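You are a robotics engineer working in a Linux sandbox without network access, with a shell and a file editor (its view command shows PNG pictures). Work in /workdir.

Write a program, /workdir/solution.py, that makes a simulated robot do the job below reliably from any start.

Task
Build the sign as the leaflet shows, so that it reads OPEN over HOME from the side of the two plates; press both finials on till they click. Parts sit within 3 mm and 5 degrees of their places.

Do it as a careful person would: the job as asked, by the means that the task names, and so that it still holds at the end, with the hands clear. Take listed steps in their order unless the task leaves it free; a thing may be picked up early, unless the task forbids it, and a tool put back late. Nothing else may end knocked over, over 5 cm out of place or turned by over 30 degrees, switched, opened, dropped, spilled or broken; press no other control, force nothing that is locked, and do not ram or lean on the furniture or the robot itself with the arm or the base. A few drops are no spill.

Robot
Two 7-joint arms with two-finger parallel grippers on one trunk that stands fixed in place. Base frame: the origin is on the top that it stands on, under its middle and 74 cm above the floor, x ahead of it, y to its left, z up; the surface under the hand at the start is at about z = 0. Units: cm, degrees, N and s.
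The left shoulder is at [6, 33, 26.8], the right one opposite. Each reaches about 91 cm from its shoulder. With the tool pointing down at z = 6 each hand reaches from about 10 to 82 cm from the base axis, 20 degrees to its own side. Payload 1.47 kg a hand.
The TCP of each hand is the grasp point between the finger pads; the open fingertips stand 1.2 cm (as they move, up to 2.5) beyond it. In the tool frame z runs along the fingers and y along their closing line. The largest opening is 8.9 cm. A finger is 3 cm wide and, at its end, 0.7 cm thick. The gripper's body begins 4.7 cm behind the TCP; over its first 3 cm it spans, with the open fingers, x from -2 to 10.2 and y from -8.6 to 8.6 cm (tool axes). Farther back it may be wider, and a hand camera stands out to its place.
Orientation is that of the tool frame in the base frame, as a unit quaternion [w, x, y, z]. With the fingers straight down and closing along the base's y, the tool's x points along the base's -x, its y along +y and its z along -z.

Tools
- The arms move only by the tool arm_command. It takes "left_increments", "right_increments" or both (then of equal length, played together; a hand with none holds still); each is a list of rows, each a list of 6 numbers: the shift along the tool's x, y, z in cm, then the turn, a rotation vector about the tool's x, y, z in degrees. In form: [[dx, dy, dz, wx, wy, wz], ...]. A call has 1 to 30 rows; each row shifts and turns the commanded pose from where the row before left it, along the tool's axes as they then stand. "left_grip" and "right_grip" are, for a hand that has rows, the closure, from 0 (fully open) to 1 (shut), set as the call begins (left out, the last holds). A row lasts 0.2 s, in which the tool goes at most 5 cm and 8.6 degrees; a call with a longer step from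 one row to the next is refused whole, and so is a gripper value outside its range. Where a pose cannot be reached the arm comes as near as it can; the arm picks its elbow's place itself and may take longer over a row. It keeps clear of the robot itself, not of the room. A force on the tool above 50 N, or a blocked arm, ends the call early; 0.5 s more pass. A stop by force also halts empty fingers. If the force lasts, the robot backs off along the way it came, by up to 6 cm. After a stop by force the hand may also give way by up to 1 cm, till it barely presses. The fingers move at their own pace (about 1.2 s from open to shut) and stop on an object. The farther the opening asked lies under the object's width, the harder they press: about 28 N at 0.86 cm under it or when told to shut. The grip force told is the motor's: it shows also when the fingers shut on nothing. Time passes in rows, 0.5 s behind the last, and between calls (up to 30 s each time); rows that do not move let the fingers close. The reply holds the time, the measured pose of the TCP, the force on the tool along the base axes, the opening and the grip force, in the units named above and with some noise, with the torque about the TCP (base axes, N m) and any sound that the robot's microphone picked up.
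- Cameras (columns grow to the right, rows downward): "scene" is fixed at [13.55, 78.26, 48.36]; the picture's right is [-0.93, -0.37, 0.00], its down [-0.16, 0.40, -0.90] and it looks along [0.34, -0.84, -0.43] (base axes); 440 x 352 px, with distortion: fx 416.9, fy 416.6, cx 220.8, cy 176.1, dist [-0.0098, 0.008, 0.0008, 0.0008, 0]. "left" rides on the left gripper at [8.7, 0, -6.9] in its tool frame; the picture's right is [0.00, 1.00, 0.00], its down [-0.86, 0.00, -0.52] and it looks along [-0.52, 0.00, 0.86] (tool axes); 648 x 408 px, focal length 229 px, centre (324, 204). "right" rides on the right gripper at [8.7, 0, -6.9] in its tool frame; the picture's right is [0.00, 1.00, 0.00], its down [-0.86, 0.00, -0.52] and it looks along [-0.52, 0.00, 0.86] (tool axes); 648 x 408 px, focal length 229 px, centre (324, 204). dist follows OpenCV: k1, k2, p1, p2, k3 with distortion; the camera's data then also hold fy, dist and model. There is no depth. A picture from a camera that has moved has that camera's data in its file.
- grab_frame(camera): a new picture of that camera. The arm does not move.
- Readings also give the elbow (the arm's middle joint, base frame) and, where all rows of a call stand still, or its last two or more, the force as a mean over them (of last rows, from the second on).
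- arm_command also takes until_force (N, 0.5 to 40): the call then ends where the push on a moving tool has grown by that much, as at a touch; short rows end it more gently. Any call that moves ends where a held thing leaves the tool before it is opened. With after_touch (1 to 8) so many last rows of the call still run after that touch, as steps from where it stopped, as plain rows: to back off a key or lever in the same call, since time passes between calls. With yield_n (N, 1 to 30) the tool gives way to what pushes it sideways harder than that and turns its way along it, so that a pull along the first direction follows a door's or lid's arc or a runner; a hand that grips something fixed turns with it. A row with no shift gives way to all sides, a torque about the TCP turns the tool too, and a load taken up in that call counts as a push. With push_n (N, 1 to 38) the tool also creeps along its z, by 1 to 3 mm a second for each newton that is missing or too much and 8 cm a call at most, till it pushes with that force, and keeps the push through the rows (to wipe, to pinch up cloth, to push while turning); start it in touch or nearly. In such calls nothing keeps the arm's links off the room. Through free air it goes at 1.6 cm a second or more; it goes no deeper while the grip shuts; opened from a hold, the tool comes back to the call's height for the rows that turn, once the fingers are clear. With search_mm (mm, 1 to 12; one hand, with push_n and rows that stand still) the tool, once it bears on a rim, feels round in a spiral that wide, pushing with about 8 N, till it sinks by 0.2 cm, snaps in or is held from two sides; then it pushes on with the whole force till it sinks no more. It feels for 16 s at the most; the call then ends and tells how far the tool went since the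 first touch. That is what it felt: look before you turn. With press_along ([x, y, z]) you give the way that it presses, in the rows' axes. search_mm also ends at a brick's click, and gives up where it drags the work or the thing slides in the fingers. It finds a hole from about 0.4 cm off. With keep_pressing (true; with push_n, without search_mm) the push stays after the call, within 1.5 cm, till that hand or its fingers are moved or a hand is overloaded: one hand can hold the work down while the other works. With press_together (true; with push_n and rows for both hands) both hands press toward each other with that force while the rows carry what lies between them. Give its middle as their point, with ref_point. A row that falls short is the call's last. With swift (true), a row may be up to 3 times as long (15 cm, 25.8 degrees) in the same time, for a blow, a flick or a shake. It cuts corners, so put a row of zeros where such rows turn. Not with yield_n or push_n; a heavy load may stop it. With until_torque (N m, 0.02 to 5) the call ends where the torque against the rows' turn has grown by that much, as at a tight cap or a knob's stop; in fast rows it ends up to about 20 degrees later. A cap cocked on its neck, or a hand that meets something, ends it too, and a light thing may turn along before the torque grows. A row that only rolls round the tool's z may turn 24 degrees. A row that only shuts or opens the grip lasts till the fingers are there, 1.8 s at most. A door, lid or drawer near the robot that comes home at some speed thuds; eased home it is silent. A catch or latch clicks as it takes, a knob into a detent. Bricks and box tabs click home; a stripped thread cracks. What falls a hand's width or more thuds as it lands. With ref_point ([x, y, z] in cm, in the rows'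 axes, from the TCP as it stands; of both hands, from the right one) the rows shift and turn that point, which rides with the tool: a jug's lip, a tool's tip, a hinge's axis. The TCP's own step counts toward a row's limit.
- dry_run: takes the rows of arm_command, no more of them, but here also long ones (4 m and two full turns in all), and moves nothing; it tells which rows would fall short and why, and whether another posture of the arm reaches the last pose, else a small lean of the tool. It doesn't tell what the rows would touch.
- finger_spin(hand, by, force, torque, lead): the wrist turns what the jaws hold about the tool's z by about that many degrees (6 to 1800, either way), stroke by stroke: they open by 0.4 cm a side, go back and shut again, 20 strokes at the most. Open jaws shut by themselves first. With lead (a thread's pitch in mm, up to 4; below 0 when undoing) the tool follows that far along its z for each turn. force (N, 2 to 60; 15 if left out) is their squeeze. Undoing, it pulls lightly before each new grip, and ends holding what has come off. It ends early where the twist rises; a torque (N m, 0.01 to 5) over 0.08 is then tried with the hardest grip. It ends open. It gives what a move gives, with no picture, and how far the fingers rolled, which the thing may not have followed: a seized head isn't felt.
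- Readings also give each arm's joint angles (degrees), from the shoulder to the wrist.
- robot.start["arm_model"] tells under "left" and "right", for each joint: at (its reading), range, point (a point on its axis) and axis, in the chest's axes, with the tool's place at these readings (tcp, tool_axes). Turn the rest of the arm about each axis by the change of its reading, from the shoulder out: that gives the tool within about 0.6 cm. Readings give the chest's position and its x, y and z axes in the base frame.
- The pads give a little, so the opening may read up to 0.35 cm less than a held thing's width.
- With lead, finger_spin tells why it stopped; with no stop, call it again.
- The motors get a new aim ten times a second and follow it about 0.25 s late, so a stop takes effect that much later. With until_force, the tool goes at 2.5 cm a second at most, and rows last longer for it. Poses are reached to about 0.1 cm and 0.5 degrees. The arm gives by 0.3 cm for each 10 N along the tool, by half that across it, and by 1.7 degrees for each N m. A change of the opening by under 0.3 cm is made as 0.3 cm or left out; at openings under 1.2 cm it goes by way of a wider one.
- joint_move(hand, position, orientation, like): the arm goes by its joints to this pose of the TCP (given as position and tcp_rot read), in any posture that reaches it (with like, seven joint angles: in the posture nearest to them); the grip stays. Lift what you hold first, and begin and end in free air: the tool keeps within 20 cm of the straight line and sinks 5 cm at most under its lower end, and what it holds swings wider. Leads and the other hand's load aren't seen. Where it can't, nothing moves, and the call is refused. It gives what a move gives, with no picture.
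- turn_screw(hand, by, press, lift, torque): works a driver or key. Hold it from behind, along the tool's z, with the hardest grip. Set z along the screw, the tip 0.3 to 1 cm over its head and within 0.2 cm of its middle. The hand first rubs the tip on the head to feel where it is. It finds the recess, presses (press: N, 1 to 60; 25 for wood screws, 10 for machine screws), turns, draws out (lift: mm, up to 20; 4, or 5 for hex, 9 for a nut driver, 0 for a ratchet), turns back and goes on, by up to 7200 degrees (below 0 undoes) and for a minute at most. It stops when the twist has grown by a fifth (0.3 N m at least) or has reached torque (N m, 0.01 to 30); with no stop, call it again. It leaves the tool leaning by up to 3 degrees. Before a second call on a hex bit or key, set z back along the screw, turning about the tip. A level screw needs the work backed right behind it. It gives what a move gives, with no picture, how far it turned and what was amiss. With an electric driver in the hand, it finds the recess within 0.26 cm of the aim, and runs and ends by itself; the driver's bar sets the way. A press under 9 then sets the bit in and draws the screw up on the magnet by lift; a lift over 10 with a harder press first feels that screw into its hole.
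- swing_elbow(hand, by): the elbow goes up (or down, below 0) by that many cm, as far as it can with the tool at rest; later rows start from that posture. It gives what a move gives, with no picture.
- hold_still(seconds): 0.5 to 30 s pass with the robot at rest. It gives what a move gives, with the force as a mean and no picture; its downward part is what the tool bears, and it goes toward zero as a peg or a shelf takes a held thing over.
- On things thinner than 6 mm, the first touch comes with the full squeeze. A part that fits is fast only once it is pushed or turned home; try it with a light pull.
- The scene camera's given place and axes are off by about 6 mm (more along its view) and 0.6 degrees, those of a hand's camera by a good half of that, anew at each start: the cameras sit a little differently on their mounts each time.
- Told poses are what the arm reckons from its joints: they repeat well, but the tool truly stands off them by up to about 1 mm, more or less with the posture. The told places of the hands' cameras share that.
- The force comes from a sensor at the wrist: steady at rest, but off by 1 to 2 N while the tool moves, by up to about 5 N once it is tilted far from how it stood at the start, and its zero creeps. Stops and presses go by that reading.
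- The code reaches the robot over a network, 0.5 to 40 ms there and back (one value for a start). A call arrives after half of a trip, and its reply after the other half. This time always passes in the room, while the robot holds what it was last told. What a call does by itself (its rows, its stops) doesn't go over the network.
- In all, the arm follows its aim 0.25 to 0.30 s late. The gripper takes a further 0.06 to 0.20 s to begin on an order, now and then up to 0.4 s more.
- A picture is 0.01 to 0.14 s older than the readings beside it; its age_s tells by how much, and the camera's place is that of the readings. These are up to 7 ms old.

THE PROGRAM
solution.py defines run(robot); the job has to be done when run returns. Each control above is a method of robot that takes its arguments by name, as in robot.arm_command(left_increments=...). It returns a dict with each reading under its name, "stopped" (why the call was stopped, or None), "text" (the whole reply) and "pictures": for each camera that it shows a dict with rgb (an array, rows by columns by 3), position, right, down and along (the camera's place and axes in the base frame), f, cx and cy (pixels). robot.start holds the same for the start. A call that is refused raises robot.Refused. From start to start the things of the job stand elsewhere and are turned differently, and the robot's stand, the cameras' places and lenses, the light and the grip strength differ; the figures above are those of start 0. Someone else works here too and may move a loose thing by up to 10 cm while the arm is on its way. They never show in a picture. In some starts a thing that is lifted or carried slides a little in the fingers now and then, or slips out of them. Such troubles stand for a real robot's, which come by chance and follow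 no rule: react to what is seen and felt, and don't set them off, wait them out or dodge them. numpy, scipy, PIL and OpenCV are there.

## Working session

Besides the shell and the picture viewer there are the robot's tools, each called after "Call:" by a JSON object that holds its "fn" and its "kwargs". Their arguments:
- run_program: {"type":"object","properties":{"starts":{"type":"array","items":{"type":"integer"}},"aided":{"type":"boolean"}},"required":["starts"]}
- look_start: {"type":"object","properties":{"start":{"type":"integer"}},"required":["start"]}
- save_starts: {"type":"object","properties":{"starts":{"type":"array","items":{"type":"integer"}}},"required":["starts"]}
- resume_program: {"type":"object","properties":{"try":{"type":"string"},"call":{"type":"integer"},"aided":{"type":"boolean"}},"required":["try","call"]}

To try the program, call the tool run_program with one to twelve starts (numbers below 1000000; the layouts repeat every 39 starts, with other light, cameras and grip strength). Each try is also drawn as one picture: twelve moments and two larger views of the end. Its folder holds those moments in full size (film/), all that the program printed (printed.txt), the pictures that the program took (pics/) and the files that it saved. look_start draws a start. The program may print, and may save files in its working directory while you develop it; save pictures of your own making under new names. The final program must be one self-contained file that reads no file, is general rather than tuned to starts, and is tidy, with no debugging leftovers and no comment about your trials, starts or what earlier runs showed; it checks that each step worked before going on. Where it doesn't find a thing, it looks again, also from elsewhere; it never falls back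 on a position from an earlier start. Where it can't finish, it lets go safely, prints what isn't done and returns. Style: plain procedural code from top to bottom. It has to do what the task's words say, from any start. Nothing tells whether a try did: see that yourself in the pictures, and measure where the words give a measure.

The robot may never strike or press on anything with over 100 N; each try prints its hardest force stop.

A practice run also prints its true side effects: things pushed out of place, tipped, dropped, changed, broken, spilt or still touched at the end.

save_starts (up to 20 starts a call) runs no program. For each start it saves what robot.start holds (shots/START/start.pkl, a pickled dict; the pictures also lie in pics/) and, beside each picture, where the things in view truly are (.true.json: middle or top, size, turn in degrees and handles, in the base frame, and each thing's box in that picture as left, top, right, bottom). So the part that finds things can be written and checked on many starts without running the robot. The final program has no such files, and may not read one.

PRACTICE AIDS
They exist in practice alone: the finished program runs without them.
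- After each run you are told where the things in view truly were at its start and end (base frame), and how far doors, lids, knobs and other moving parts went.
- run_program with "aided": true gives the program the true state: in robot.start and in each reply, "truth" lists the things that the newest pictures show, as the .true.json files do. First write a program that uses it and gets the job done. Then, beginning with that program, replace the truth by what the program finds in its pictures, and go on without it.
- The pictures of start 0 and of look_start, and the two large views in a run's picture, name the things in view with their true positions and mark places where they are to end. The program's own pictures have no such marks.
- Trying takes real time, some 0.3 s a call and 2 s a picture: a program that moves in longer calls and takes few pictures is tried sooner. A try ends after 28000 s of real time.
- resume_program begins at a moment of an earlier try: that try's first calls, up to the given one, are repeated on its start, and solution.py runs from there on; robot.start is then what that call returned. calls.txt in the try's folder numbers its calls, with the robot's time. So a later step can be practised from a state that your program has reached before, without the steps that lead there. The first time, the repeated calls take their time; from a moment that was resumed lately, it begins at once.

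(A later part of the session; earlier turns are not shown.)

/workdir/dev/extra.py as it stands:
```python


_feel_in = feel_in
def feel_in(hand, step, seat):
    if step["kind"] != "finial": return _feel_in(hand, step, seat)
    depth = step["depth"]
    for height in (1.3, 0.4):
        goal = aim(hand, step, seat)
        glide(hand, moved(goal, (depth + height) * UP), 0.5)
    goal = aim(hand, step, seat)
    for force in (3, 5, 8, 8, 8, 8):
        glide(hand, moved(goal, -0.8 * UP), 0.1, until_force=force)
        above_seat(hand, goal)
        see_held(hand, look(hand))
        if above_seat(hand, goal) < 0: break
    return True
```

```bash
cd /workdir && ls && wc -l src/*.py dev/extra.py dev/hooks.py && cat mk.sh lg.sh && ./lg.sh 014_start4 | tail -30
```

```text
__pycache__
dev
lg.sh
mk.sh
pics
runs
shots
solution.py
src
start0
view
   70 src/a_head.py
  164 src/b_models.py
  201 src/c_vision.py
  255 src/d_find.py
  240 src/e_arm.py
  184 src/f_move.py
  154 src/g_plan.py
  161 src/h_look.py
  188 src/i_job.py
   16 dev/extra.py
   91 dev/hooks.py
 1724 total
#!/bin/bash
# usage: mk.sh [last step] [run dir, first step [end]] ; extra overrides in dev/extra.py
cd /workdir; cat src/*.py > solution.py; [ -s dev/extra.py ] && cat dev/extra.py >> solution.py; cat dev/hooks.py >> solution.py
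echo "LAST = ${1:-99}" >> solution.py
if [ -n "$2" ]; then
 if [ -n "$4" ]; then c=$(grep " END" runs/$2/log.txt | cut -d' ' -f1); f=end; else c=$(grep "=== STEP $3 " runs/$2/log.txt | head -1 | cut -d' ' -f1); f=$(printf step%02d $3); fi
 python3 -c "print('FIRST, RESUME_CALL, RESUME =',$3,',',$c,',',repr(open('runs/$2/snap/$f.pkl','rb').read()))" >> solution.py; echo "resume call $c"
fi
python3 -m py_compile solution.py
#!/bin/bash
sed "s/ c[0-9]* / /; s/truth.* d\[/d[/; s/the force on the tool changed by as much as was asked[^[]*/touch /; s/'press_along': [^]]*\]//; s/  */ /g; s/\[\] {}//; s/row [0-9]* ([a-z]* hand)://" /workdir/runs/$1/log.txt | grep -v "until_force': 6} stop: None" | cut -c1-${2:-200}
205 t350 === STEP 8 finial
205 t350 plan_carry finial right cost 9.6 grip [-1.74 0. 2.85][ 0. 140. -0.] out [0. 0. 8.]
205 t350 plan_carry finial right cost 7.7 grip [-1.42 -0. 2.17][-0. 95. 0.] out [0. 0. 8.]
209 t359 still_there True finial 0.71 [ 61.4 -36.06 1.15][ 43.1 76.9 -47. ] d[ 0.12 -0.09 0. ] yaw 122.0 tilt 85
211 t360 still_there True finial 0.69 [ 61.36 -36.06 1.15][ 42.7 77.1 -46.6] d[ 0.14 -0.1 0. ] yaw 122.0 tilt 85
215 t366 see_held 0.72 vs prior [ 0.06 0.01 -0.06][-0. 0.7 0.03] at [2.1 0.01 1.52][ 0. -94.3 0. ] d[ 0.12 -0.06 0. ] yaw 101.0 tilt 85
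215 t366 take finial True
220 t372 see_held 0.90 vs prior [ 0.07 0. -0.07][-0. 0.23 0.01] at [2.11 0. 1.51][ 0. -94.8 0. ] d[0.18 0.03 0.14] yaw 178.0 tilt 0
220 t372 see_sign 0.26 of 746 NONE
220 t372 END
```

```bash
cd /workdir && cat src/a_head.py src/b_models.py src/c_vision.py
```

```text
"""Builds the OPEN HOME sign in the order of its leaflet.

The hand cameras find the parts by matching solid models to the edges in the
pictures. Each part is then gripped, looked at in the hand, felt into its place
and checked there. Lengths are in cm, angles in degrees, poses are 4 x 4 matrices.
"""
from functools import lru_cache
from itertools import islice

import cv2
import numpy as np
from scipy.optimize import linear_sum_assignment
from scipy.spatial.transform import Rotation

HANDS = ("left", "right")
state = {}


# ---------------------------------------------------------------- poses

def shift(x=0.0, y=0.0, z=0.0):
    T = np.eye(4)
    T[:3, 3] = x, y, z
    return T


def turn(x=0.0, y=0.0, z=0.0):
    T = np.eye(4)
    T[:3, :3] = Rotation.from_rotvec([x, y, z], degrees=True).as_matrix()
    return T


def inv(T):
    back = np.eye(4)
    back[:3, :3], back[:3, 3] = T[:3, :3].T, -T[:3, 3] @ T[:3, :3]
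    return back


def apply(T, points):
    return np.asarray(points, float) @ T[:3, :3].T + T[:3, 3]


def rotvec(T):
    return Rotation.from_matrix(T[:3, :3]).as_rotvec(degrees=True)


def length(v):
    return np.sqrt(np.einsum("...i,...i", v, v))


def unit(v):
    return v / (length(v)[..., None] + 1e-12)


def heading(v):
    return np.degrees(np.arctan2(v[1], v[0]))


def moved(T, by):
    """The pose T shifted by a vector in base axes."""
    return shift(*by) @ T


def twist(step):
    return shift(*step[:3]) @ turn(*step[3:])


DOWN = turn(y=180)
UP = np.array([0.0, 0.0, 1.0])


# ---------------------------------------------------------------- the kit
# A part's frame lies in the middle of its underside: x to the reader's right,
# y away from the reader, z up.

SIZE = {"plinth": (35.0, 11.2, 3.0), "rail": (33.6, 3.4, 2.2), "post": (1.8, 1.8, 13.0),
        "finial": (2.7, 2.7, 3.4), "day": (12.0, 1.6, 3.6), "time": (7.0, 1.6, 3.6),
        "leaflet": (42.0, 19.3, 26.5), **dict.fromkeys("HOMEPN", (4.4, 1.8, 6.9))}
COLOUR = {"plinth": "wood", "rail": "wood", "post": "blue", "finial": "blue",
          "day": "red", "time": "green", **dict.fromkeys("HOMEPN", "white")}
SYMMETRY = {"post": 4, "finial": 12, **dict.fromkeys(("H", "O", "M", "rail", "day", "time"), 2)}
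LETTER_X = (-9.3, -3.1, 3.1, 9.3)
POST_X = (-15.0, 15.0)
ROW_Y, PLATE_Y = 1.6, -3.6
PLATE_X = {"day": -4.5, "time": 7.0}
PLAY = 0.1
FOOT, GLYPH_THICKNESS = 1.6, 1.4
SHOULDER, PIN_RADIUS = 9.4, 0.45
BALL_RADIUS, COLLAR_RADIUS, COLLAR_HEIGHT, BORE_RADIUS = 1.33, 1.12, 0.86, 0.58
BALL = np.array([0.0, 0.0, 2.05])
LEAFLET_FACE, LEAFLET_LEAN = 31.0, 29.7


def arc(x, y, a, b, start=0, end=345):
    t = np.radians(np.arange(start, end + 1, 15))
    return list(zip(x + a * np.cos(t), y + b * np.sin(t)))


def oblong(x, y, width, depth):
    a, b = width / 2, depth / 2
    return [(x - a, y - b), (x + a, y - b), (x + a, y + b), (x - a, y + b)]


# Outlines run anticlockwise, holes clockwise.
GLYPHS = {
    "H": [[(-2.08, 1.6), (-1.05, 1.6), (-1.05, 4.05), (1.05, 4.05), (1.05, 1.6), (2.08, 1.6), (2.08, 6.9),
           (1.05, 6.9), (1.05, 5), (-1.05, 5), (-1.05, 6.9), (-2.08, 6.9)]],
    "O": [arc(0, 4.22, 2.16, 2.68), arc(0, 4.22, 1.1, 1.65)[::-1]],
    "M": [[(-2.08, 1.6), (-1.07, 1.6), (-1.07, 4.4), (-0.53, 3.1), (0.53, 3.1), (1.07, 4.4), (1.07, 1.6),
           (2.08, 1.6), (2.08, 6.9), (0.85, 6.9), (0, 4.55), (-0.85, 6.9), (-2.08, 6.9)]],
    "E": [[(-2.08, 1.6), (2.08, 1.6), (2.08, 2.8), (-1.04, 2.8), (-1.04, 3.85), (1.5, 3.85), (1.5, 4.9),
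           (-1.04, 4.9), (-1.04, 5.92), (2.08, 5.92), (2.08, 6.9), (-2.08, 6.9)]],
    "P": [[(-2.05, 1.6), (-1, 1.6), (-1, 3.66), *arc(0.45, 5.28, 1.62, 1.62, -90, 90), (-2.05, 6.9)],
          [(-1, 4.68), *arc(0.45, 5.28, 0.6, 0.6, -90, 90), (-1, 5.88)][::-1]],
    "N": [[(-2.08, 1.6), (-1.05, 1.6), (-1.05, 5.1), (0.83, 1.6), (2.08, 1.6), (2.08, 6.9), (1.05, 6.9),
           (1.05, 3.45), (-0.82, 6.9), (-2.08, 6.9)]],
}


def edge(a, b, normal_a, normal_b, step):
    """Samples of an edge, as rows of point, direction and the normals of its two faces."""
    a, b = np.array(a, float), np.array(b, float)
    n = max(1, int(round(length(b - a) / step)))
    points = a + np.outer((np.arange(n) + 0.5) / n, b - a)
    return np.stack(np.broadcast_arrays(points, unit(b - a), normal_a, normal_b), 1)


def prism(loop, low, high, step):
    """Edges of an outline in x and y that is drawn out along z."""
    corners = np.c_[np.array(loop, float), np.zeros(len(loop))]
    ahead = np.roll(corners, -1, 0)
    normals = np.cross(unit(ahead - corners), UP)
    rows = []
    for a, b, normal, before in zip(corners, ahead, normals, np.roll(normals, 1, 0)):
        rows.append(edge(a + low * UP, b + low * UP, normal, -UP, step))
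        rows.append(edge(a + high * UP, b + high * UP, normal, UP, step))
        if np.cross(before, normal)[2] > 0.01:
            rows.append(edge(a + low * UP, a + high * UP, normal, before, step))
    return np.concatenate(rows)


def rim(loop, z, step, facing=UP):
    """Edges round an opening in a level face."""
    return np.concatenate([edge((*a, z), (*b, z), facing, facing, step)
                           for a, b in zip(loop, loop[1:] + loop[:1])])


@lru_cache(None)
def edges_of(kind):
    width, depth, height = SIZE[kind]
    if kind in GLYPHS:
        glyph = np.concatenate([prism(loop, -GLYPH_THICKNESS / 2, GLYPH_THICKNESS / 2, 0.45)
                                for loop in GLYPHS[kind]]) @ turn(x=90)[:3, :3].T
        return np.concatenate([glyph[glyph[:, 0, 2] > FOOT + 0.05],
                               prism(oblong(0, 0, width, depth), 0, FOOT, 0.45)])
    if kind == "plinth":
        slots = [oblong(x, ROW_Y, 4.4 + PLAY, 1.8 + PLAY) for x in LETTER_X]
        slots += [oblong(x, ROW_Y, 1.8 + PLAY, 1.8 + PLAY) for x in POST_X]
        slots += [oblong(x, PLATE_Y, SIZE[k][0] + PLAY, 1.6 + PLAY) for k, x in PLATE_X.items()]
        return np.concatenate([rim(oblong(0, 0, width, depth), height, 1.0)]
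                              + [rim(slot, height, 0.4) for slot in slots])
    if kind == "rail":
        slots = [oblong(x, 0, 4.4 + PLAY, 1.8 + PLAY) for x in LETTER_X]
        slots += [arc(x, 0, 0.58, 0.58) for x in POST_X]
        return np.concatenate([prism(oblong(0, 0, width, depth), 0, height, 0.8)]
                              + [rim(slot, height, 0.4) for slot in slots])
    if kind == "leaflet":
        return rim(oblong(0, LEAFLET_FACE / 2 + 0.2, width, LEAFLET_FACE - 0.2), 0.3, 0.7) @ turn(x=90 - LEAFLET_LEAN)[:3, :3].T
    if kind == "post":
        return prism(oblong(0, 0, width, depth), 0, SHOULDER, 0.35)
    if kind == "finial":
        return np.concatenate([prism(arc(0, 0, COLLAR_RADIUS, COLLAR_RADIUS), 0, COLLAR_HEIGHT, 0.3),
                               rim(arc(0, 0, BORE_RADIUS, BORE_RADIUS)[::2], 0, 1.0, -UP)])
    return prism(oblong(0, 0, width, depth), 0, height, 0.4)


@lru_cache(None)
def glyph_mask(kind):
    """The letter's face in 0.5 mm cells, a little shrunk."""
    mask = np.zeros((160, 120), np.uint8)
    cv2.fillPoly(mask, [np.int32(np.round(np.array(loop) * 20 + (60, 10))) for loop in GLYPHS[kind]], 1)
    return cv2.erode(mask, np.ones((3, 3), np.uint8)) > 0


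def inside(kind, p):
    """Which points lie within the part, for parts that can hide their own edges."""
    x, y, z = p[..., 0], p[..., 1], p[..., 2]
    if kind in GLYPHS:
        face = glyph_mask(kind)[np.clip(z * 20 + 10.5, 0, 159).astype(int),
                                np.clip(x * 20 + 60.5, 0, 119).astype(int)]
        return ((face & (abs(y) < GLYPH_THICKNESS / 2 - 0.03))
                | ((abs(x) < 2.17) & (abs(y) < 0.87) & (z > 0.03) & (z < FOOT - 0.03)))
    if kind == "finial":
        return ((length(p - BALL) < BALL_RADIUS - 0.03)
                | ((np.hypot(x, y) < COLLAR_RADIUS - 0.04) & (z > 0.03) & (z < COLLAR_HEIGHT - 0.03)))
    return (abs(x) < 0.87) & (abs(y) < 0.87) & (z > 0.03) & (z < SHOULDER - 0.03)


def ball_outline(centre, radius, eye, count):
    sight = unit(eye - centre)
    side = unit(np.cross(sight, (0.13, 0.29, 0.95)))
    t = np.linspace(0, 2 * np.pi, count, endpoint=False)[:, None]
    out = np.cos(t) * side + np.sin(t) * np.cross(sight, side)
    lean = radius / length(eye - centre)
    return centre + radius * (out * np.sqrt(max(0, 1 - lean ** 2)) + lean * sight), np.cross(sight, out)


def shaft_outline(radius, low, high, eye, count):
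    side = unit(np.cross(eye, UP)) * radius
    axis = np.outer(np.linspace(low, high, count), UP)
    return np.concatenate([axis + side, axis - side]), np.tile(UP, (2 * count, 1))


def outline(kind, eye):
    """Points and directions of the edges that are seen from eye, in the part's frame."""
    rows = edges_of(kind)
    facing = np.einsum("nij,nj->ni", rows[:, 2:], unit(eye - rows[:, 0]))
    rounded = abs((rows[:, 2] * rows[:, 3]).sum(1) - 0.95) < 0.045
    rows = rows[np.where(rounded, facing.prod(1) < 0, facing.max(1) > 0.1)]
    pieces = [(rows[:, 0], rows[:, 1])]
    if kind == "finial":
        pieces += [ball_outline(BALL, BALL_RADIUS, eye, 36)]
    if kind == "post":
        tip = SIZE["post"][2] - PIN_RADIUS
        points, directions = ball_outline(tip * UP, PIN_RADIUS, eye, 12)
        pieces += [shaft_outline(PIN_RADIUS, SHOULDER + 0.2, tip, eye, 10),
                   (points[points[:, 2] > tip], directions[points[:, 2] > tip])]
    points, directions = (np.concatenate(column) for column in zip(*pieces))
    if kind in GLYPHS or kind in ("finial", "post"):
        rays = points[:, None] + unit(eye - points)[:, None] * 0.15 * 1.3 ** np.arange(14)[:, None]
        seen = ~inside(kind, rays).any(1)
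        points, directions = points[seen], directions[seen]
    return points, directions


# ---------------------------------------------------------------- pictures

MOUNT = shift(8.663, 0, -6.855) @ turn(y=-31.13) @ turn(z=90)


def camera_of(view):
    return view["told"] @ state["camera_error"][view["hand"]]


def project(view, points):
    """Pixel places and depths of points."""
    camera = camera_of(view)
    p = (points - camera[:3, 3]) @ camera[:3, :3]
    return p[..., :2] / np.maximum(p[..., 2:], 0.1) * view["f"] + view["centre"], p[..., 2]


def sample(image, pixels, mode=cv2.INTER_LINEAR):
    flat = pixels.reshape(-1, 2)
    padded = np.zeros((len(flat) // 256 + 1, 256, 2), np.float32)
    padded.reshape(-1, 2)[:len(flat)] = flat
    values = cv2.remap(image, padded, None, mode).reshape(-1, *image.shape[2:])
    return values[:len(flat)].reshape(pixels.shape[:-1] + image.shape[2:])


def make_view(hand, picture, gap):
    """A picture with its camera, its edge maps and a mask of what the gripper leaves free."""
    told = np.eye(4)
    told[:3, :3] = Rotation.from_matrix(np.c_[picture["right"], picture["down"], picture["along"]]).as_matrix()
    told[:3, 3] = picture["position"]
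    view = {"hand": hand, "told": told, "tool": told @ inv(MOUNT), "gap": gap, "f": picture["f"],
            "centre": np.array([picture["cx"], picture["cy"]]) - 0.5, "rgb": picture["rgb"]}
    view["smooth"] = cv2.GaussianBlur(np.float32(picture["rgb"]), (0, 0), 0.7)
    view["linear"] = cv2.GaussianBlur(np.float32(picture["rgb"] / 128) ** 2.2, (0, 0), 0.7)
    mask_gripper(view)
    return view


def mask_gripper(view):
    view["free"] = free_mask(view)
    view["fine"] = grain_map(view["smooth"]) * view["free"][..., None]
    view["coarse"] = cv2.GaussianBlur(view["fine"], (0, 0), 1.5)


def grain_map(image):
    """Per pixel a vector as long as the edge there is clear, at twice the angle of its gradient."""
    light = cv2.blur(image.mean(2), (5, 5))[..., None] + 25
    gx, gy = (cv2.Sobel(image, -1, *order, scale=1 / 8) / light for order in ((1, 0), (0, 1)))
    double = np.dstack([(gx * gx - gy * gy).sum(2), (2 * gx * gy).sum(2)])
    power = length(double)[..., None]
    return double / (power + max(0.03 ** 2, 4 * np.median(power[::3, ::3])))


def grain_across(along):
    """The grain that edges with these directions in the picture have."""
    dx, dy = along[..., 0], along[..., 1]
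    return np.stack([dy * dy - dx * dx, -2 * dx * dy], -1)


def free_mask(view):
    mask = np.ones(view["rgb"].shape[:2], np.uint8)
    for points in gripper_hulls(view["gap"]):
        pixels, _ = project(view, apply(view["tool"], points))
        cv2.fillConvexPoly(mask, cv2.convexHull(np.int32(np.round(pixels))), 0)
    mask[[0, -1]] = mask[:, [0, -1]] = 0
    return cv2.erode(mask, np.ones((7, 7), np.uint8))


def in_sight(view, pixels, depth):
    return (sample(view["free"], pixels, cv2.INTER_NEAREST) > 0) & (depth > 3)


# ---------------------------------------------------------------- the gripper's shape

# Straight edges of an open finger's outline, in tool axes.
FINGER_EDGES = np.array([[(1.52, 5.13, 1.03), (1.52, 4.64, 1.03)], [(1.52, 5.2, 0.85), (1.51, 5.22, -0.49)],
                         [(0.72, 5.9, -0.12), (0.71, 5.92, -2.36)], [(1.12, 4.43, 1.01), (-1.03, 4.45, 1.05)],
                         [(-1.4, 4.43, 0.78), (-1.43, 4.44, -2.41)], [(0.61, 6.7, -3.46), (0.6, 7.44, -4.18)]])


def fingertip(gap):
    """How far the fingertips stand beyond the TCP at this opening."""
    return np.interp(gap, (0, 1.8, 3.6, 5.3, 7, 8.9), (2.45, 2.5, 2.43, 2.23, 1.85, 1.22))


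def corners(xs, ys, zs):
    return np.array([(x, y, z) for x in xs for y in ys for z in zs], float)


def gripper_hulls(gap):
    """Convex pieces of the fingers, their links and the body, in tool axes."""
    g, tip = gap / 2, fingertip(gap)
    hulls = [np.r_[corners((-2.2, 2.2), (-5.2, 5.2), (-4.7,)), corners((-3, 3), (-5.3, 5.3), (-9,))]]
    for side in (1, -1):
        pad = np.r_[corners((-1.55, 1.55), (g, g + 0.7), (tip,)),
                    corners((-1.55, 1.55), (g, g + 1.4), (tip - 1, tip - 4))]
        link = np.r_[corners((-1.5, 1.5), (g + 0.3, g + 1.5), (tip - 3.7, tip - 5.3)),
                     corners((-1.5, 1.5), (1.2,), (-4.7,))]
        knuckle = np.r_[corners((-0.7, 0.7), (g + 1.4,), (tip - 4, tip - 5.5)),
                        corners((-0.7, 0.7), (g + 4.95,), (tip - 6.6, tip - 7.4)),
                        corners((-0.7, 0.7), (4.5,), (-7.5,))]
        hulls += [piece * (1, side, 1) for piece in (pad, link, knuckle)]
    return hulls


# ---------------------------------------------------------------- fitting models to edges

def find_edges(view, points, directions, reach, masked=True):
    """For model edge points: the distance to the picture's edge, how that changes as the
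    point moves, and a weight. Points that aren't in sight are left out."""
    pixels, depth = project(view, points)
    along = project(view, points + 0.02 * directions)[0] - pixels
    seen = length(along) * depth > 0.004 * view["f"]
    if masked:
        seen &= in_sight(view, pixels, depth)
    points, pixels, along = points[seen], pixels[seen], unit(along[seen])
    if not len(points):
        return points, np.zeros(0), points, np.zeros(0)
    normal = along[:, ::-1] * (1, -1)
    offsets = np.arange(-reach - 1, reach + 1.01, 0.5)
    line = pixels[:, None] + offsets[:, None] * normal[:, None]
    profile = sum(sample(view["linear"], line + k * along[:, None]) for k in (-1, 0, 1)) / 3
    slope = length(profile[:, 2:] - profile[:, :-2]) / (profile.mean((1, 2))[:, None] + 0.1)
    middle, before, after, offsets = slope[:, 1:-1], slope[:, :-2], slope[:, 2:], offsets[2:-2]
    strength = middle / (middle + 0.08) * ((middle >= before) & (middle > after))
    best = np.arange(len(points)), (strength * np.exp(-(offsets / reach) ** 2)).argmax(1)
    bend = np.minimum(before[best] - 2 * middle[best] + after[best], -1e-9)
    distance = offsets[best[1]] + np.clip(0.25 * (before[best] - after[best]) / bend, -0.25, 0.25)
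    rate = np.stack([((project(view, points + 0.01 * axis)[0] - pixels) * normal).sum(1) * 100
                     for axis in np.eye(3)], 1)
    return points, distance, rate, strength[best] ** 2


def hidden(points, eye, obstacles):
    covered = np.zeros(len(points), bool)
    for pose, half, radius in obstacles:
        start = apply(inv(pose), eye)
        sides = np.array([-1, 1])[:, None, None] * (half + radius + 0.1)
        shares = (sides - start) / (apply(inv(pose), points) - start + 1e-9)
        enters, leaves = shares.min(0).max(1), shares.max(0).min(1)
        covered |= (enters < np.minimum(leaves, 1)) & (leaves > 0)
    return covered


def seen_outline(view, kind, pose, cover=()):
    """A part's outline in base axes, without what the obstacles in cover hide."""
    eye = camera_of(view)[:3, 3]
    points, directions = outline(kind, apply(inv(pose), eye))
    points = apply(pose, points)
    seen = ~hidden(points, eye, cover)
    return points[seen], directions[seen] @ pose[:3, :3].T


def model_edges(view, kind, pose, reach, cover=()):
    return find_edges(view, *seen_outline(view, kind, pose, cover), reach)


def finger_outline():
    return np.concatenate([edge(a * (1, side, 1), b * (1, side, 1), UP, UP, 0.25)
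                           for a, b in FINGER_EDGES for side in (1, -1)])


def finger_edges(view, reach):
    rows = finger_outline()
    return find_edges(view, apply(view["tool"], rows[:, 0]), rows[:, 1] @ view["tool"][:3, :3].T, reach, False)


def rates_for(frame, points, rate):
    """How the pixel distances change with a shift and a turn about the frame's own axes."""
    rate = rate @ frame[:3, :3]
    return np.c_[rate, np.radians(np.cross(apply(inv(frame), points), rate))]


def solve(rates, distance, weight, reach, spread, so_far):
    """One robust least-squares step; spread tells how far each unknown may go from its start."""
    prior = 1 / np.maximum(spread, 1e-4) ** 2
    step = np.zeros(len(prior))
    for scale in (reach / 2, reach / 4):
        w = weight / (1 + ((distance - rates @ step) / max(scale, 0.5)) ** 2)
        step = np.linalg.solve(rates.T * w @ rates + np.diag(prior), rates.T @ (w * distance) - prior * so_far)
    return step


def fit_together(models, views, spread, frame, reaches):
    """The motion that lays models (kind, pose, cover) on the edges of the views. It shifts and
    turns about the axes of frame by about as much as spread says."""
    total = np.zeros(6)
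    for reach in reaches:
        motion = frame @ twist(total) @ inv(frame)
        found = [model_edges(view, kind, motion @ pose, reach, cover) for view in views for kind, pose, cover in models]
        points, distance, rate, weight = (np.concatenate(column) for column in zip(*found))
        total += solve(rates_for(moved(frame, frame[:3, :3] @ total[:3]), points, rate),
                       distance, weight, reach, spread, total)
    return frame @ twist(total) @ inv(frame)


def refine(kind, pose, views, spread, frame=None, reaches=(4, 3, 2, 2, 1.5), cover=()):
    """Moves one model onto the edges of the views; without a frame, about level axes."""
    frame = shift(*pose[:3, 3]) if frame is None else frame
    return fit_together([(kind, pose, cover)], views, spread, frame, reaches) @ pose
```

```bash
cd /workdir && cat src/d_find.py
```

```text
# ---------------------------------------------------------------- finding parts

CELL = 0.5
GROUND = np.stack(np.meshgrid(np.arange(-12, 80, CELL), np.arange(-100, 75, CELL), indexing="ij"), -1)
LEAST_MATCH = {"white": 0.33, "wood": 0.45, "red": 0.42, "green": 0.42, "blue": 0.42}
ON_TABLE = np.array([1.5, 1.5, 0, 0, 0, 6])


def colour_map(view, colour):
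    """How much each pixel looks like a part of this colour. White parts show by their edges."""
    if colour not in view:
        view[colour] = likeness(view, colour)
    return view[colour]


def likeness(view, colour):
    tone = np.log(view["smooth"] + 4)
    red, green, blue = (tone - np.median(tone[::4, ::4], (0, 1))).transpose(2, 0, 1)
    redness, blueness = red - green, blue - green
    purple = redness + 0.5 * blueness
    if colour == "white":
        neutral = np.clip((0.25 - np.hypot(purple * 2, blueness)) * 12, 0, 1)
        return cv2.GaussianBlur(length(view["fine"]) * cv2.erode(neutral, np.ones((3, 3))), (0, 0), 2) * 2
    margin = {"red": purple - 0.2, "green": -purple - 0.17,
              "blue": np.minimum(blueness - 0.15 * green - 0.25, 0.2 - abs(purple)),
              "wood": np.minimum(-blueness - 0.16, 0.2 - abs(purple))}[colour]
    return np.clip(0.5 + margin * 10, 0, 1)


def behind_leaflet(view, points):
    if state["leaflet"] is None:
        return np.zeros(points.shape[:-1], bool)
    face = inv(state["leaflet"] @ turn(x=-LEAFLET_LEAN))
    eye, points = apply(face, view["told"][:3, 3]), apply(face, points)
    crossing = eye + (points - eye) * (eye[1] / (eye[1] - np.maximum(points[..., 1:2], 0.1)))
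    return (points[..., 1] > 0) & (abs(crossing[..., 0]) < 21.5) & (crossing[..., 2] < LEAFLET_FACE + 1)


def votes(views, colour, height):
    """A plan of the table that tells where the views agree on a colour at this height."""
    cells = np.dstack([GROUND, np.full(GROUND.shape[:2], height)])
    total, weights = 0.0, 0.2 / 40 ** 2
    for view in views:
        pixels, depth = project(view, cells)
        weight = (in_sight(view, pixels, depth) & ~behind_leaflet(view, cells)) / length(cells - view["told"][:3, 3]) ** 2
        total, weights = total + weight * sample(colour_map(view, colour), pixels), weights + weight
    return np.float32(total / weights)


def resting(kind, rotation):
    """The pose of a part that lies like this with its middle over the origin."""
    hull = corners(*((-side / 2, side / 2) for side in SIZE[kind][:2]), (0, SIZE[kind][2]))
    points = apply(rotation, hull)
    low = (apply(rotation, BALL)[2] - BALL_RADIUS) if kind == "finial" else points[:, 2].min()
    return shift(*-points.mean(0)[:2], -low) @ rotation


def usual_rest(kind):
    return resting(kind, turn(y={"post": 90, "finial": 85}.get(kind, 0)))


def likely_spots(plan, kind, rest, count):
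    """Places and headings at which the part's footprint stands out in a plan of votes."""
    extent = np.ptp(apply(rest, part_points(kind)), axis=0)[:2]
    half = int(length(extent) / 2 / CELL) + 6
    x, y = np.mgrid[-half:half + 1, -half:half + 1] * CELL
    yaws = np.arange(0, 180, 3 if extent.max() > 20 else 10)
    fits = []
    for c, s in zip(np.cos(np.radians(yaws)), np.sin(np.radians(yaws))):
        beyond = np.maximum(abs(c * x + s * y) - extent[0] / 2, abs(c * y - s * x) - extent[1] / 2)
        core, ring = beyond < 0.1, (beyond > 1) & (beyond < 2.5)
        fits.append(cv2.filter2D(plan, -1, core / core.sum() - 0.8 * ring / ring.sum()))
    best, which, spots = np.max(fits, 0), np.argmax(fits, 0), []
    while len(spots) < count and best.max() > 0.12:
        i = np.unravel_index(best.argmax(), best.shape)
        spots.append(shift(*GROUND[i]) @ turn(z=yaws[which[i]]))
        best[length(GROUND - GROUND[i]) < max(2.6, extent.max() / 3)] = 0
    return spots


def nearest_views(views, point, count):
    """The closest views that show a point."""
    showing = [view for view in views
               if in_sight(view, *project(view, point[None]))[0] and not behind_leaflet(view, point) and distances(
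                   np.linspace(view["told"][:3, 3], point, 20), robot_obstacles()).min() > 0]
    return sorted(showing, key=lambda view: length(view["told"][:3, 3] - point))[:count]


def agreement(view, kind, pose, layer, slides=np.zeros((1, 2)), cover=(), axes=np.eye(3)[:2]):
    """How many pixels of the model's outline lie on edges that run the same way, for each slide of
    the model along two axes; and how many are in sight."""
    points, directions = seen_outline(view, kind, pose, cover)
    pixels, depth = project(view, points)
    along = project(view, points + 0.4 * directions)[0] - pixels
    weight = length(along) * in_sight(view, pixels, depth)
    rates = np.stack([project(view, points + axis)[0] - project(view, points - axis)[0]
                      for axis in axes / 2]).reshape(2, -1)
    grain = sample(view[layer], pixels + (slides @ rates).reshape(len(slides), -1, 2))
    wanted = grain_across(unit(along)) * weight[:, None]
    return grain.reshape(len(slides), -1) @ wanted.ravel(), weight.sum()


def match(kind, pose, views, cover=()):
    """The evidence for a part at this pose, and the share of its outline that is borne out."""
    found, sought = np.sum([np.hstack(agreement(view, kind, pose, "fine", cover=cover)) for view in views], 0)
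    return found - 0.3 * sought, found / (sought + 20)


def search(kind, spot, rest, views, span, step):
    """The best poses of a part near a spot, one each way round, after a coarse search."""
    steps = np.arange(-span, span + 0.1, step)
    slides = np.stack(np.meshgrid(steps, steps), -1).reshape(-1, 2)
    size = np.ptp(apply(rest, part_points(kind))[:, :2], axis=0).max()
    yaws = np.arange(0, 180, 12) if size < 8 else np.arange(-3, 4) * 55 / size
    one_sided = SYMMETRY.get(kind) != 2 or rest[2, 2] < 0.9
    if one_sided:
        yaws = np.r_[yaws, yaws + 180]
    tried = []
    for yaw in yaws:
        pose = spot @ turn(z=yaw) @ rest
        found, sought = map(sum, zip(*(agreement(view, kind, pose, "coarse", slides) for view in views)))
        tried.append((found.max() - 0.15 * sought, yaw, moved(pose, (*slides[found.argmax()], 0))))
    tried.sort(key=lambda entry: -entry[0])
    rivals = [entry for entry in tried if one_sided and abs((entry[1] - tried[0][1]) % 360 - 180) < 60]
    poses = [refine(kind, entry[2], views, ON_TABLE, middle_of(kind, entry[2])) for entry in tried[:1] + rivals[:1]]
    return sorted(({"kind": kind, "pose": pose, "match": match(kind, pose, views)} for pose in poses),
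                  key=lambda find: -find["match"][0])


def middle_of(kind, pose):
    return shift(*apply(pose, (0, 0, SIZE[kind][2] / 2)))


def camera_shift(views):
    """The shift of a camera on its mount that best lays the open fingers' outline on its pictures."""
    grain = cv2.GaussianBlur(grain_map(np.mean([view["smooth"] for view in views], 0)), (0, 0), 1.5)
    shifts = np.mgrid[-0.9:0.91:0.1, -0.9:0.91:0.1, -1.6:1.61:0.2].reshape(3, -1).T
    rows = finger_outline()
    ends = [apply(inv(MOUNT), rows[:, 0] + k * rows[:, 1]) - shifts[:, None] for k in (0, 0.1)]
    pixels, ahead = (p[..., :2] / p[..., 2:] * views[0]["f"] + views[0]["centre"] for p in ends)
    return shifts[(sample(grain, pixels) * grain_across(unit(ahead - pixels))).sum((1, 2)).argmax()]


def calibrate(views, plinth):
    """Fits the cameras' places on their mounts to the open fingers and to the plinth."""
    spread, total = np.r_[np.tile((0.3, 0.3, 0.6, 0.4, 0.4, 0.4), 2), ON_TABLE], np.zeros(18)
    for i, hand in enumerate(HANDS):
        total[6 * i:6 * i + 3] = camera_shift([view for view in views if view["hand"] == hand])
    for reach in np.repeat((8, 5, 3, 2, 1.5), 3):
        state["camera_error"] = {"left": twist(total[:6]), "right": twist(total[6:12])}
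        rows, frame = [], shift(*plinth["pose"][:3, 3])
        for view in views:
            found = finger_edges(view, min(reach, 3)), model_edges(view, "plinth", plinth["pose"], reach)
            for on_plinth, (points, distance, rate, weight) in enumerate(found):
                rates = np.zeros((len(points), 3, 6))
                rates[:, HANDS.index(view["hand"])] = -rates_for(camera_of(view), points, rate)
                rates[:, 2] = on_plinth * rates_for(frame, points, rate)
                rows.append((rates.reshape(-1, 18), distance, weight))
        total[12:] = 0
        total += solve(*(np.concatenate(column) for column in zip(*rows)), reach, spread, total)
        plinth["pose"] = frame @ twist(total[12:]) @ inv(frame) @ plinth["pose"]
    for view in views:
        mask_gripper(view)


def find_leaflet(views, plinth):
    """The leaflet stands somewhere behind the plinth and faces the robot."""
    steps = np.arange(-1.6, 1.7, 0.4)
    slides, tried = np.stack(np.meshgrid(steps, steps), -1).reshape(-1, 2), []
    views = nearest_views(views, plinth[:3, 3] + (16, 0, 3), 5)
    for x in np.arange(10, 35, 3.5):
        for y in np.arange(-14, 15, 3.5):
            for yaw in np.arange(-96, -83, 2):
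                pose = shift(*plinth[:2, 3] + (x, y)) @ turn(z=yaw)
                found = sum(agreement(view, "leaflet", pose, "coarse", slides)[0] for view in views)
                tried.append((np.max(found), moved(pose, (*slides[np.argmax(found)], 0))))
    pose = refine("leaflet", max(tried, key=lambda entry: entry[0])[1], views, ON_TABLE, reaches=(8, 6, 4, 3, 2))
    return pose, match("leaflet", pose, views)[1]


def tint(kind, pose, views):
    """How much of the part's colour the views show along its middle."""
    if COLOUR[kind] == "white":
        return 1.0
    width, _, height = SIZE[kind]
    share = np.linspace(-1, 1, 9)[:, None]
    points = apply(pose, {"post": 4.7 * UP + share * 4 * UP, "finial": BALL + share * 0.8 * UP}.get(
        kind, 0.9 * height * UP + share * (0.45 * width, 0, 0)))
    shown = np.concatenate([sample(colour_map(view, COLOUR[kind]), pixels)[in_sight(view, pixels, depth)]
                            for view in views for pixels, depth in [project(view, points)]])
    return shown.sum() / (len(shown) + 1)


def fits_near(kinds, spot, rest, views):
    """The best fits of each of these like-sized kinds near a spot."""
    views = nearest_views(views, spot[:3, 3] + 2 * UP, 5)
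    if not views:
        return []
    first = search(kinds[0], spot, rest, views[:4], 3.0, 0.5)[0]
    if first["match"][1] < 0.6 * LEAST_MATCH[COLOUR[kinds[0]]]:
        return []
    finds = [find for kind in kinds for find in search(kind, first["pose"] @ inv(rest), rest, views, 1.8, 0.36)]
    return [find for find in finds if find["match"][1] > LEAST_MATCH[COLOUR[find["kind"]]]
            and tint(find["kind"], find["pose"], views) > 0.4]


def overlap(a, b):
    points = apply(a["pose"], part_points(a["kind"]))
    return distances(points, part_obstacles(b["kind"], b["pose"])).min() < -0.4


def locate(parts, views, rests):
    """Looks on the free table for parts that are alike in colour and size, and sets their poses."""
    kinds = sorted({part["kind"] for part in parts})
    white = kinds[0] in GLYPHS
    others = [part for part in state["parts"] if part["pose"] is not None]
    taken = robot_obstacles() + room_obstacles()[:2] + [
        box for part in others for box in part_obstacles(part["kind"], part["pose"])]
    plan = votes(views, COLOUR[kinds[0]], 1.8 if white else 1.3)
    plan[distances(np.dstack([GROUND, np.ones(plan.shape)]), taken) < (1.2 if white else 0.2)] = 0
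    plan[(GROUND[..., 0] < -3) | (abs(GROUND[..., 1] - state["leaflet"][1, 3] - 2) > 50)] = 0
    kept = []
    for rest in rests:
        for spot in likely_spots(plan, kinds[0], rest, 30 if white else len(parts) + 2):
            sure = [finds[0] for finds in kept if finds[0]["match"][1] > 0.48]
            if white and len(rests) == 1 and (len(sure) >= len(parts) or any(
                    length(spot[:3, 3] - find["pose"][:3, 3]) < 3.2 for find in sure)):
                continue
            finds = [find for find in fits_near(kinds, spot, rest, views)
                     if not any(overlap(find, part) for part in others)]
            if finds:
                kept = best_apart(kept + [sorted(finds, key=lambda find: -find["match"][0])])
    assign(parts, kept[:len(parts)])


def best_apart(spots):
    """Of lists of rival fits, the best ones that don't overlap, best first."""
    kept = []
    for finds in sorted(spots, key=lambda finds: -finds[0]["match"][1]):
        if not any(overlap(finds[0], rival[0]) for rival in kept):
            kept.append(finds)
    return kept


def assign(parts, spots):
    """Shares out spots among parts so that the evidence is greatest; notes how sure each one is."""
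    best = [[next((find for find in finds if find["kind"] == part["kind"]), None) for finds in spots] for part in parts]
    evidence = np.array([[find["match"][0] if find else -1e6 for find in row] for row in best])
    for i, j in zip(*linear_sum_assignment(-evidence.reshape(len(parts), -1))):
        if best[i][j]:
            rivals = [find["match"][0] for find in spots[j] if find is not best[i][j]]
            parts[i]["pose"] = best[i][j]["pose"]
            parts[i]["sure"] = best[i][j]["match"][1] > 0.44 and evidence[i, j] - max(rivals, default=-1e6) > 60
            parts[i]["dbg"] = best[i][j]["match"][1], evidence[i, j] - max(rivals, default=-999)
```

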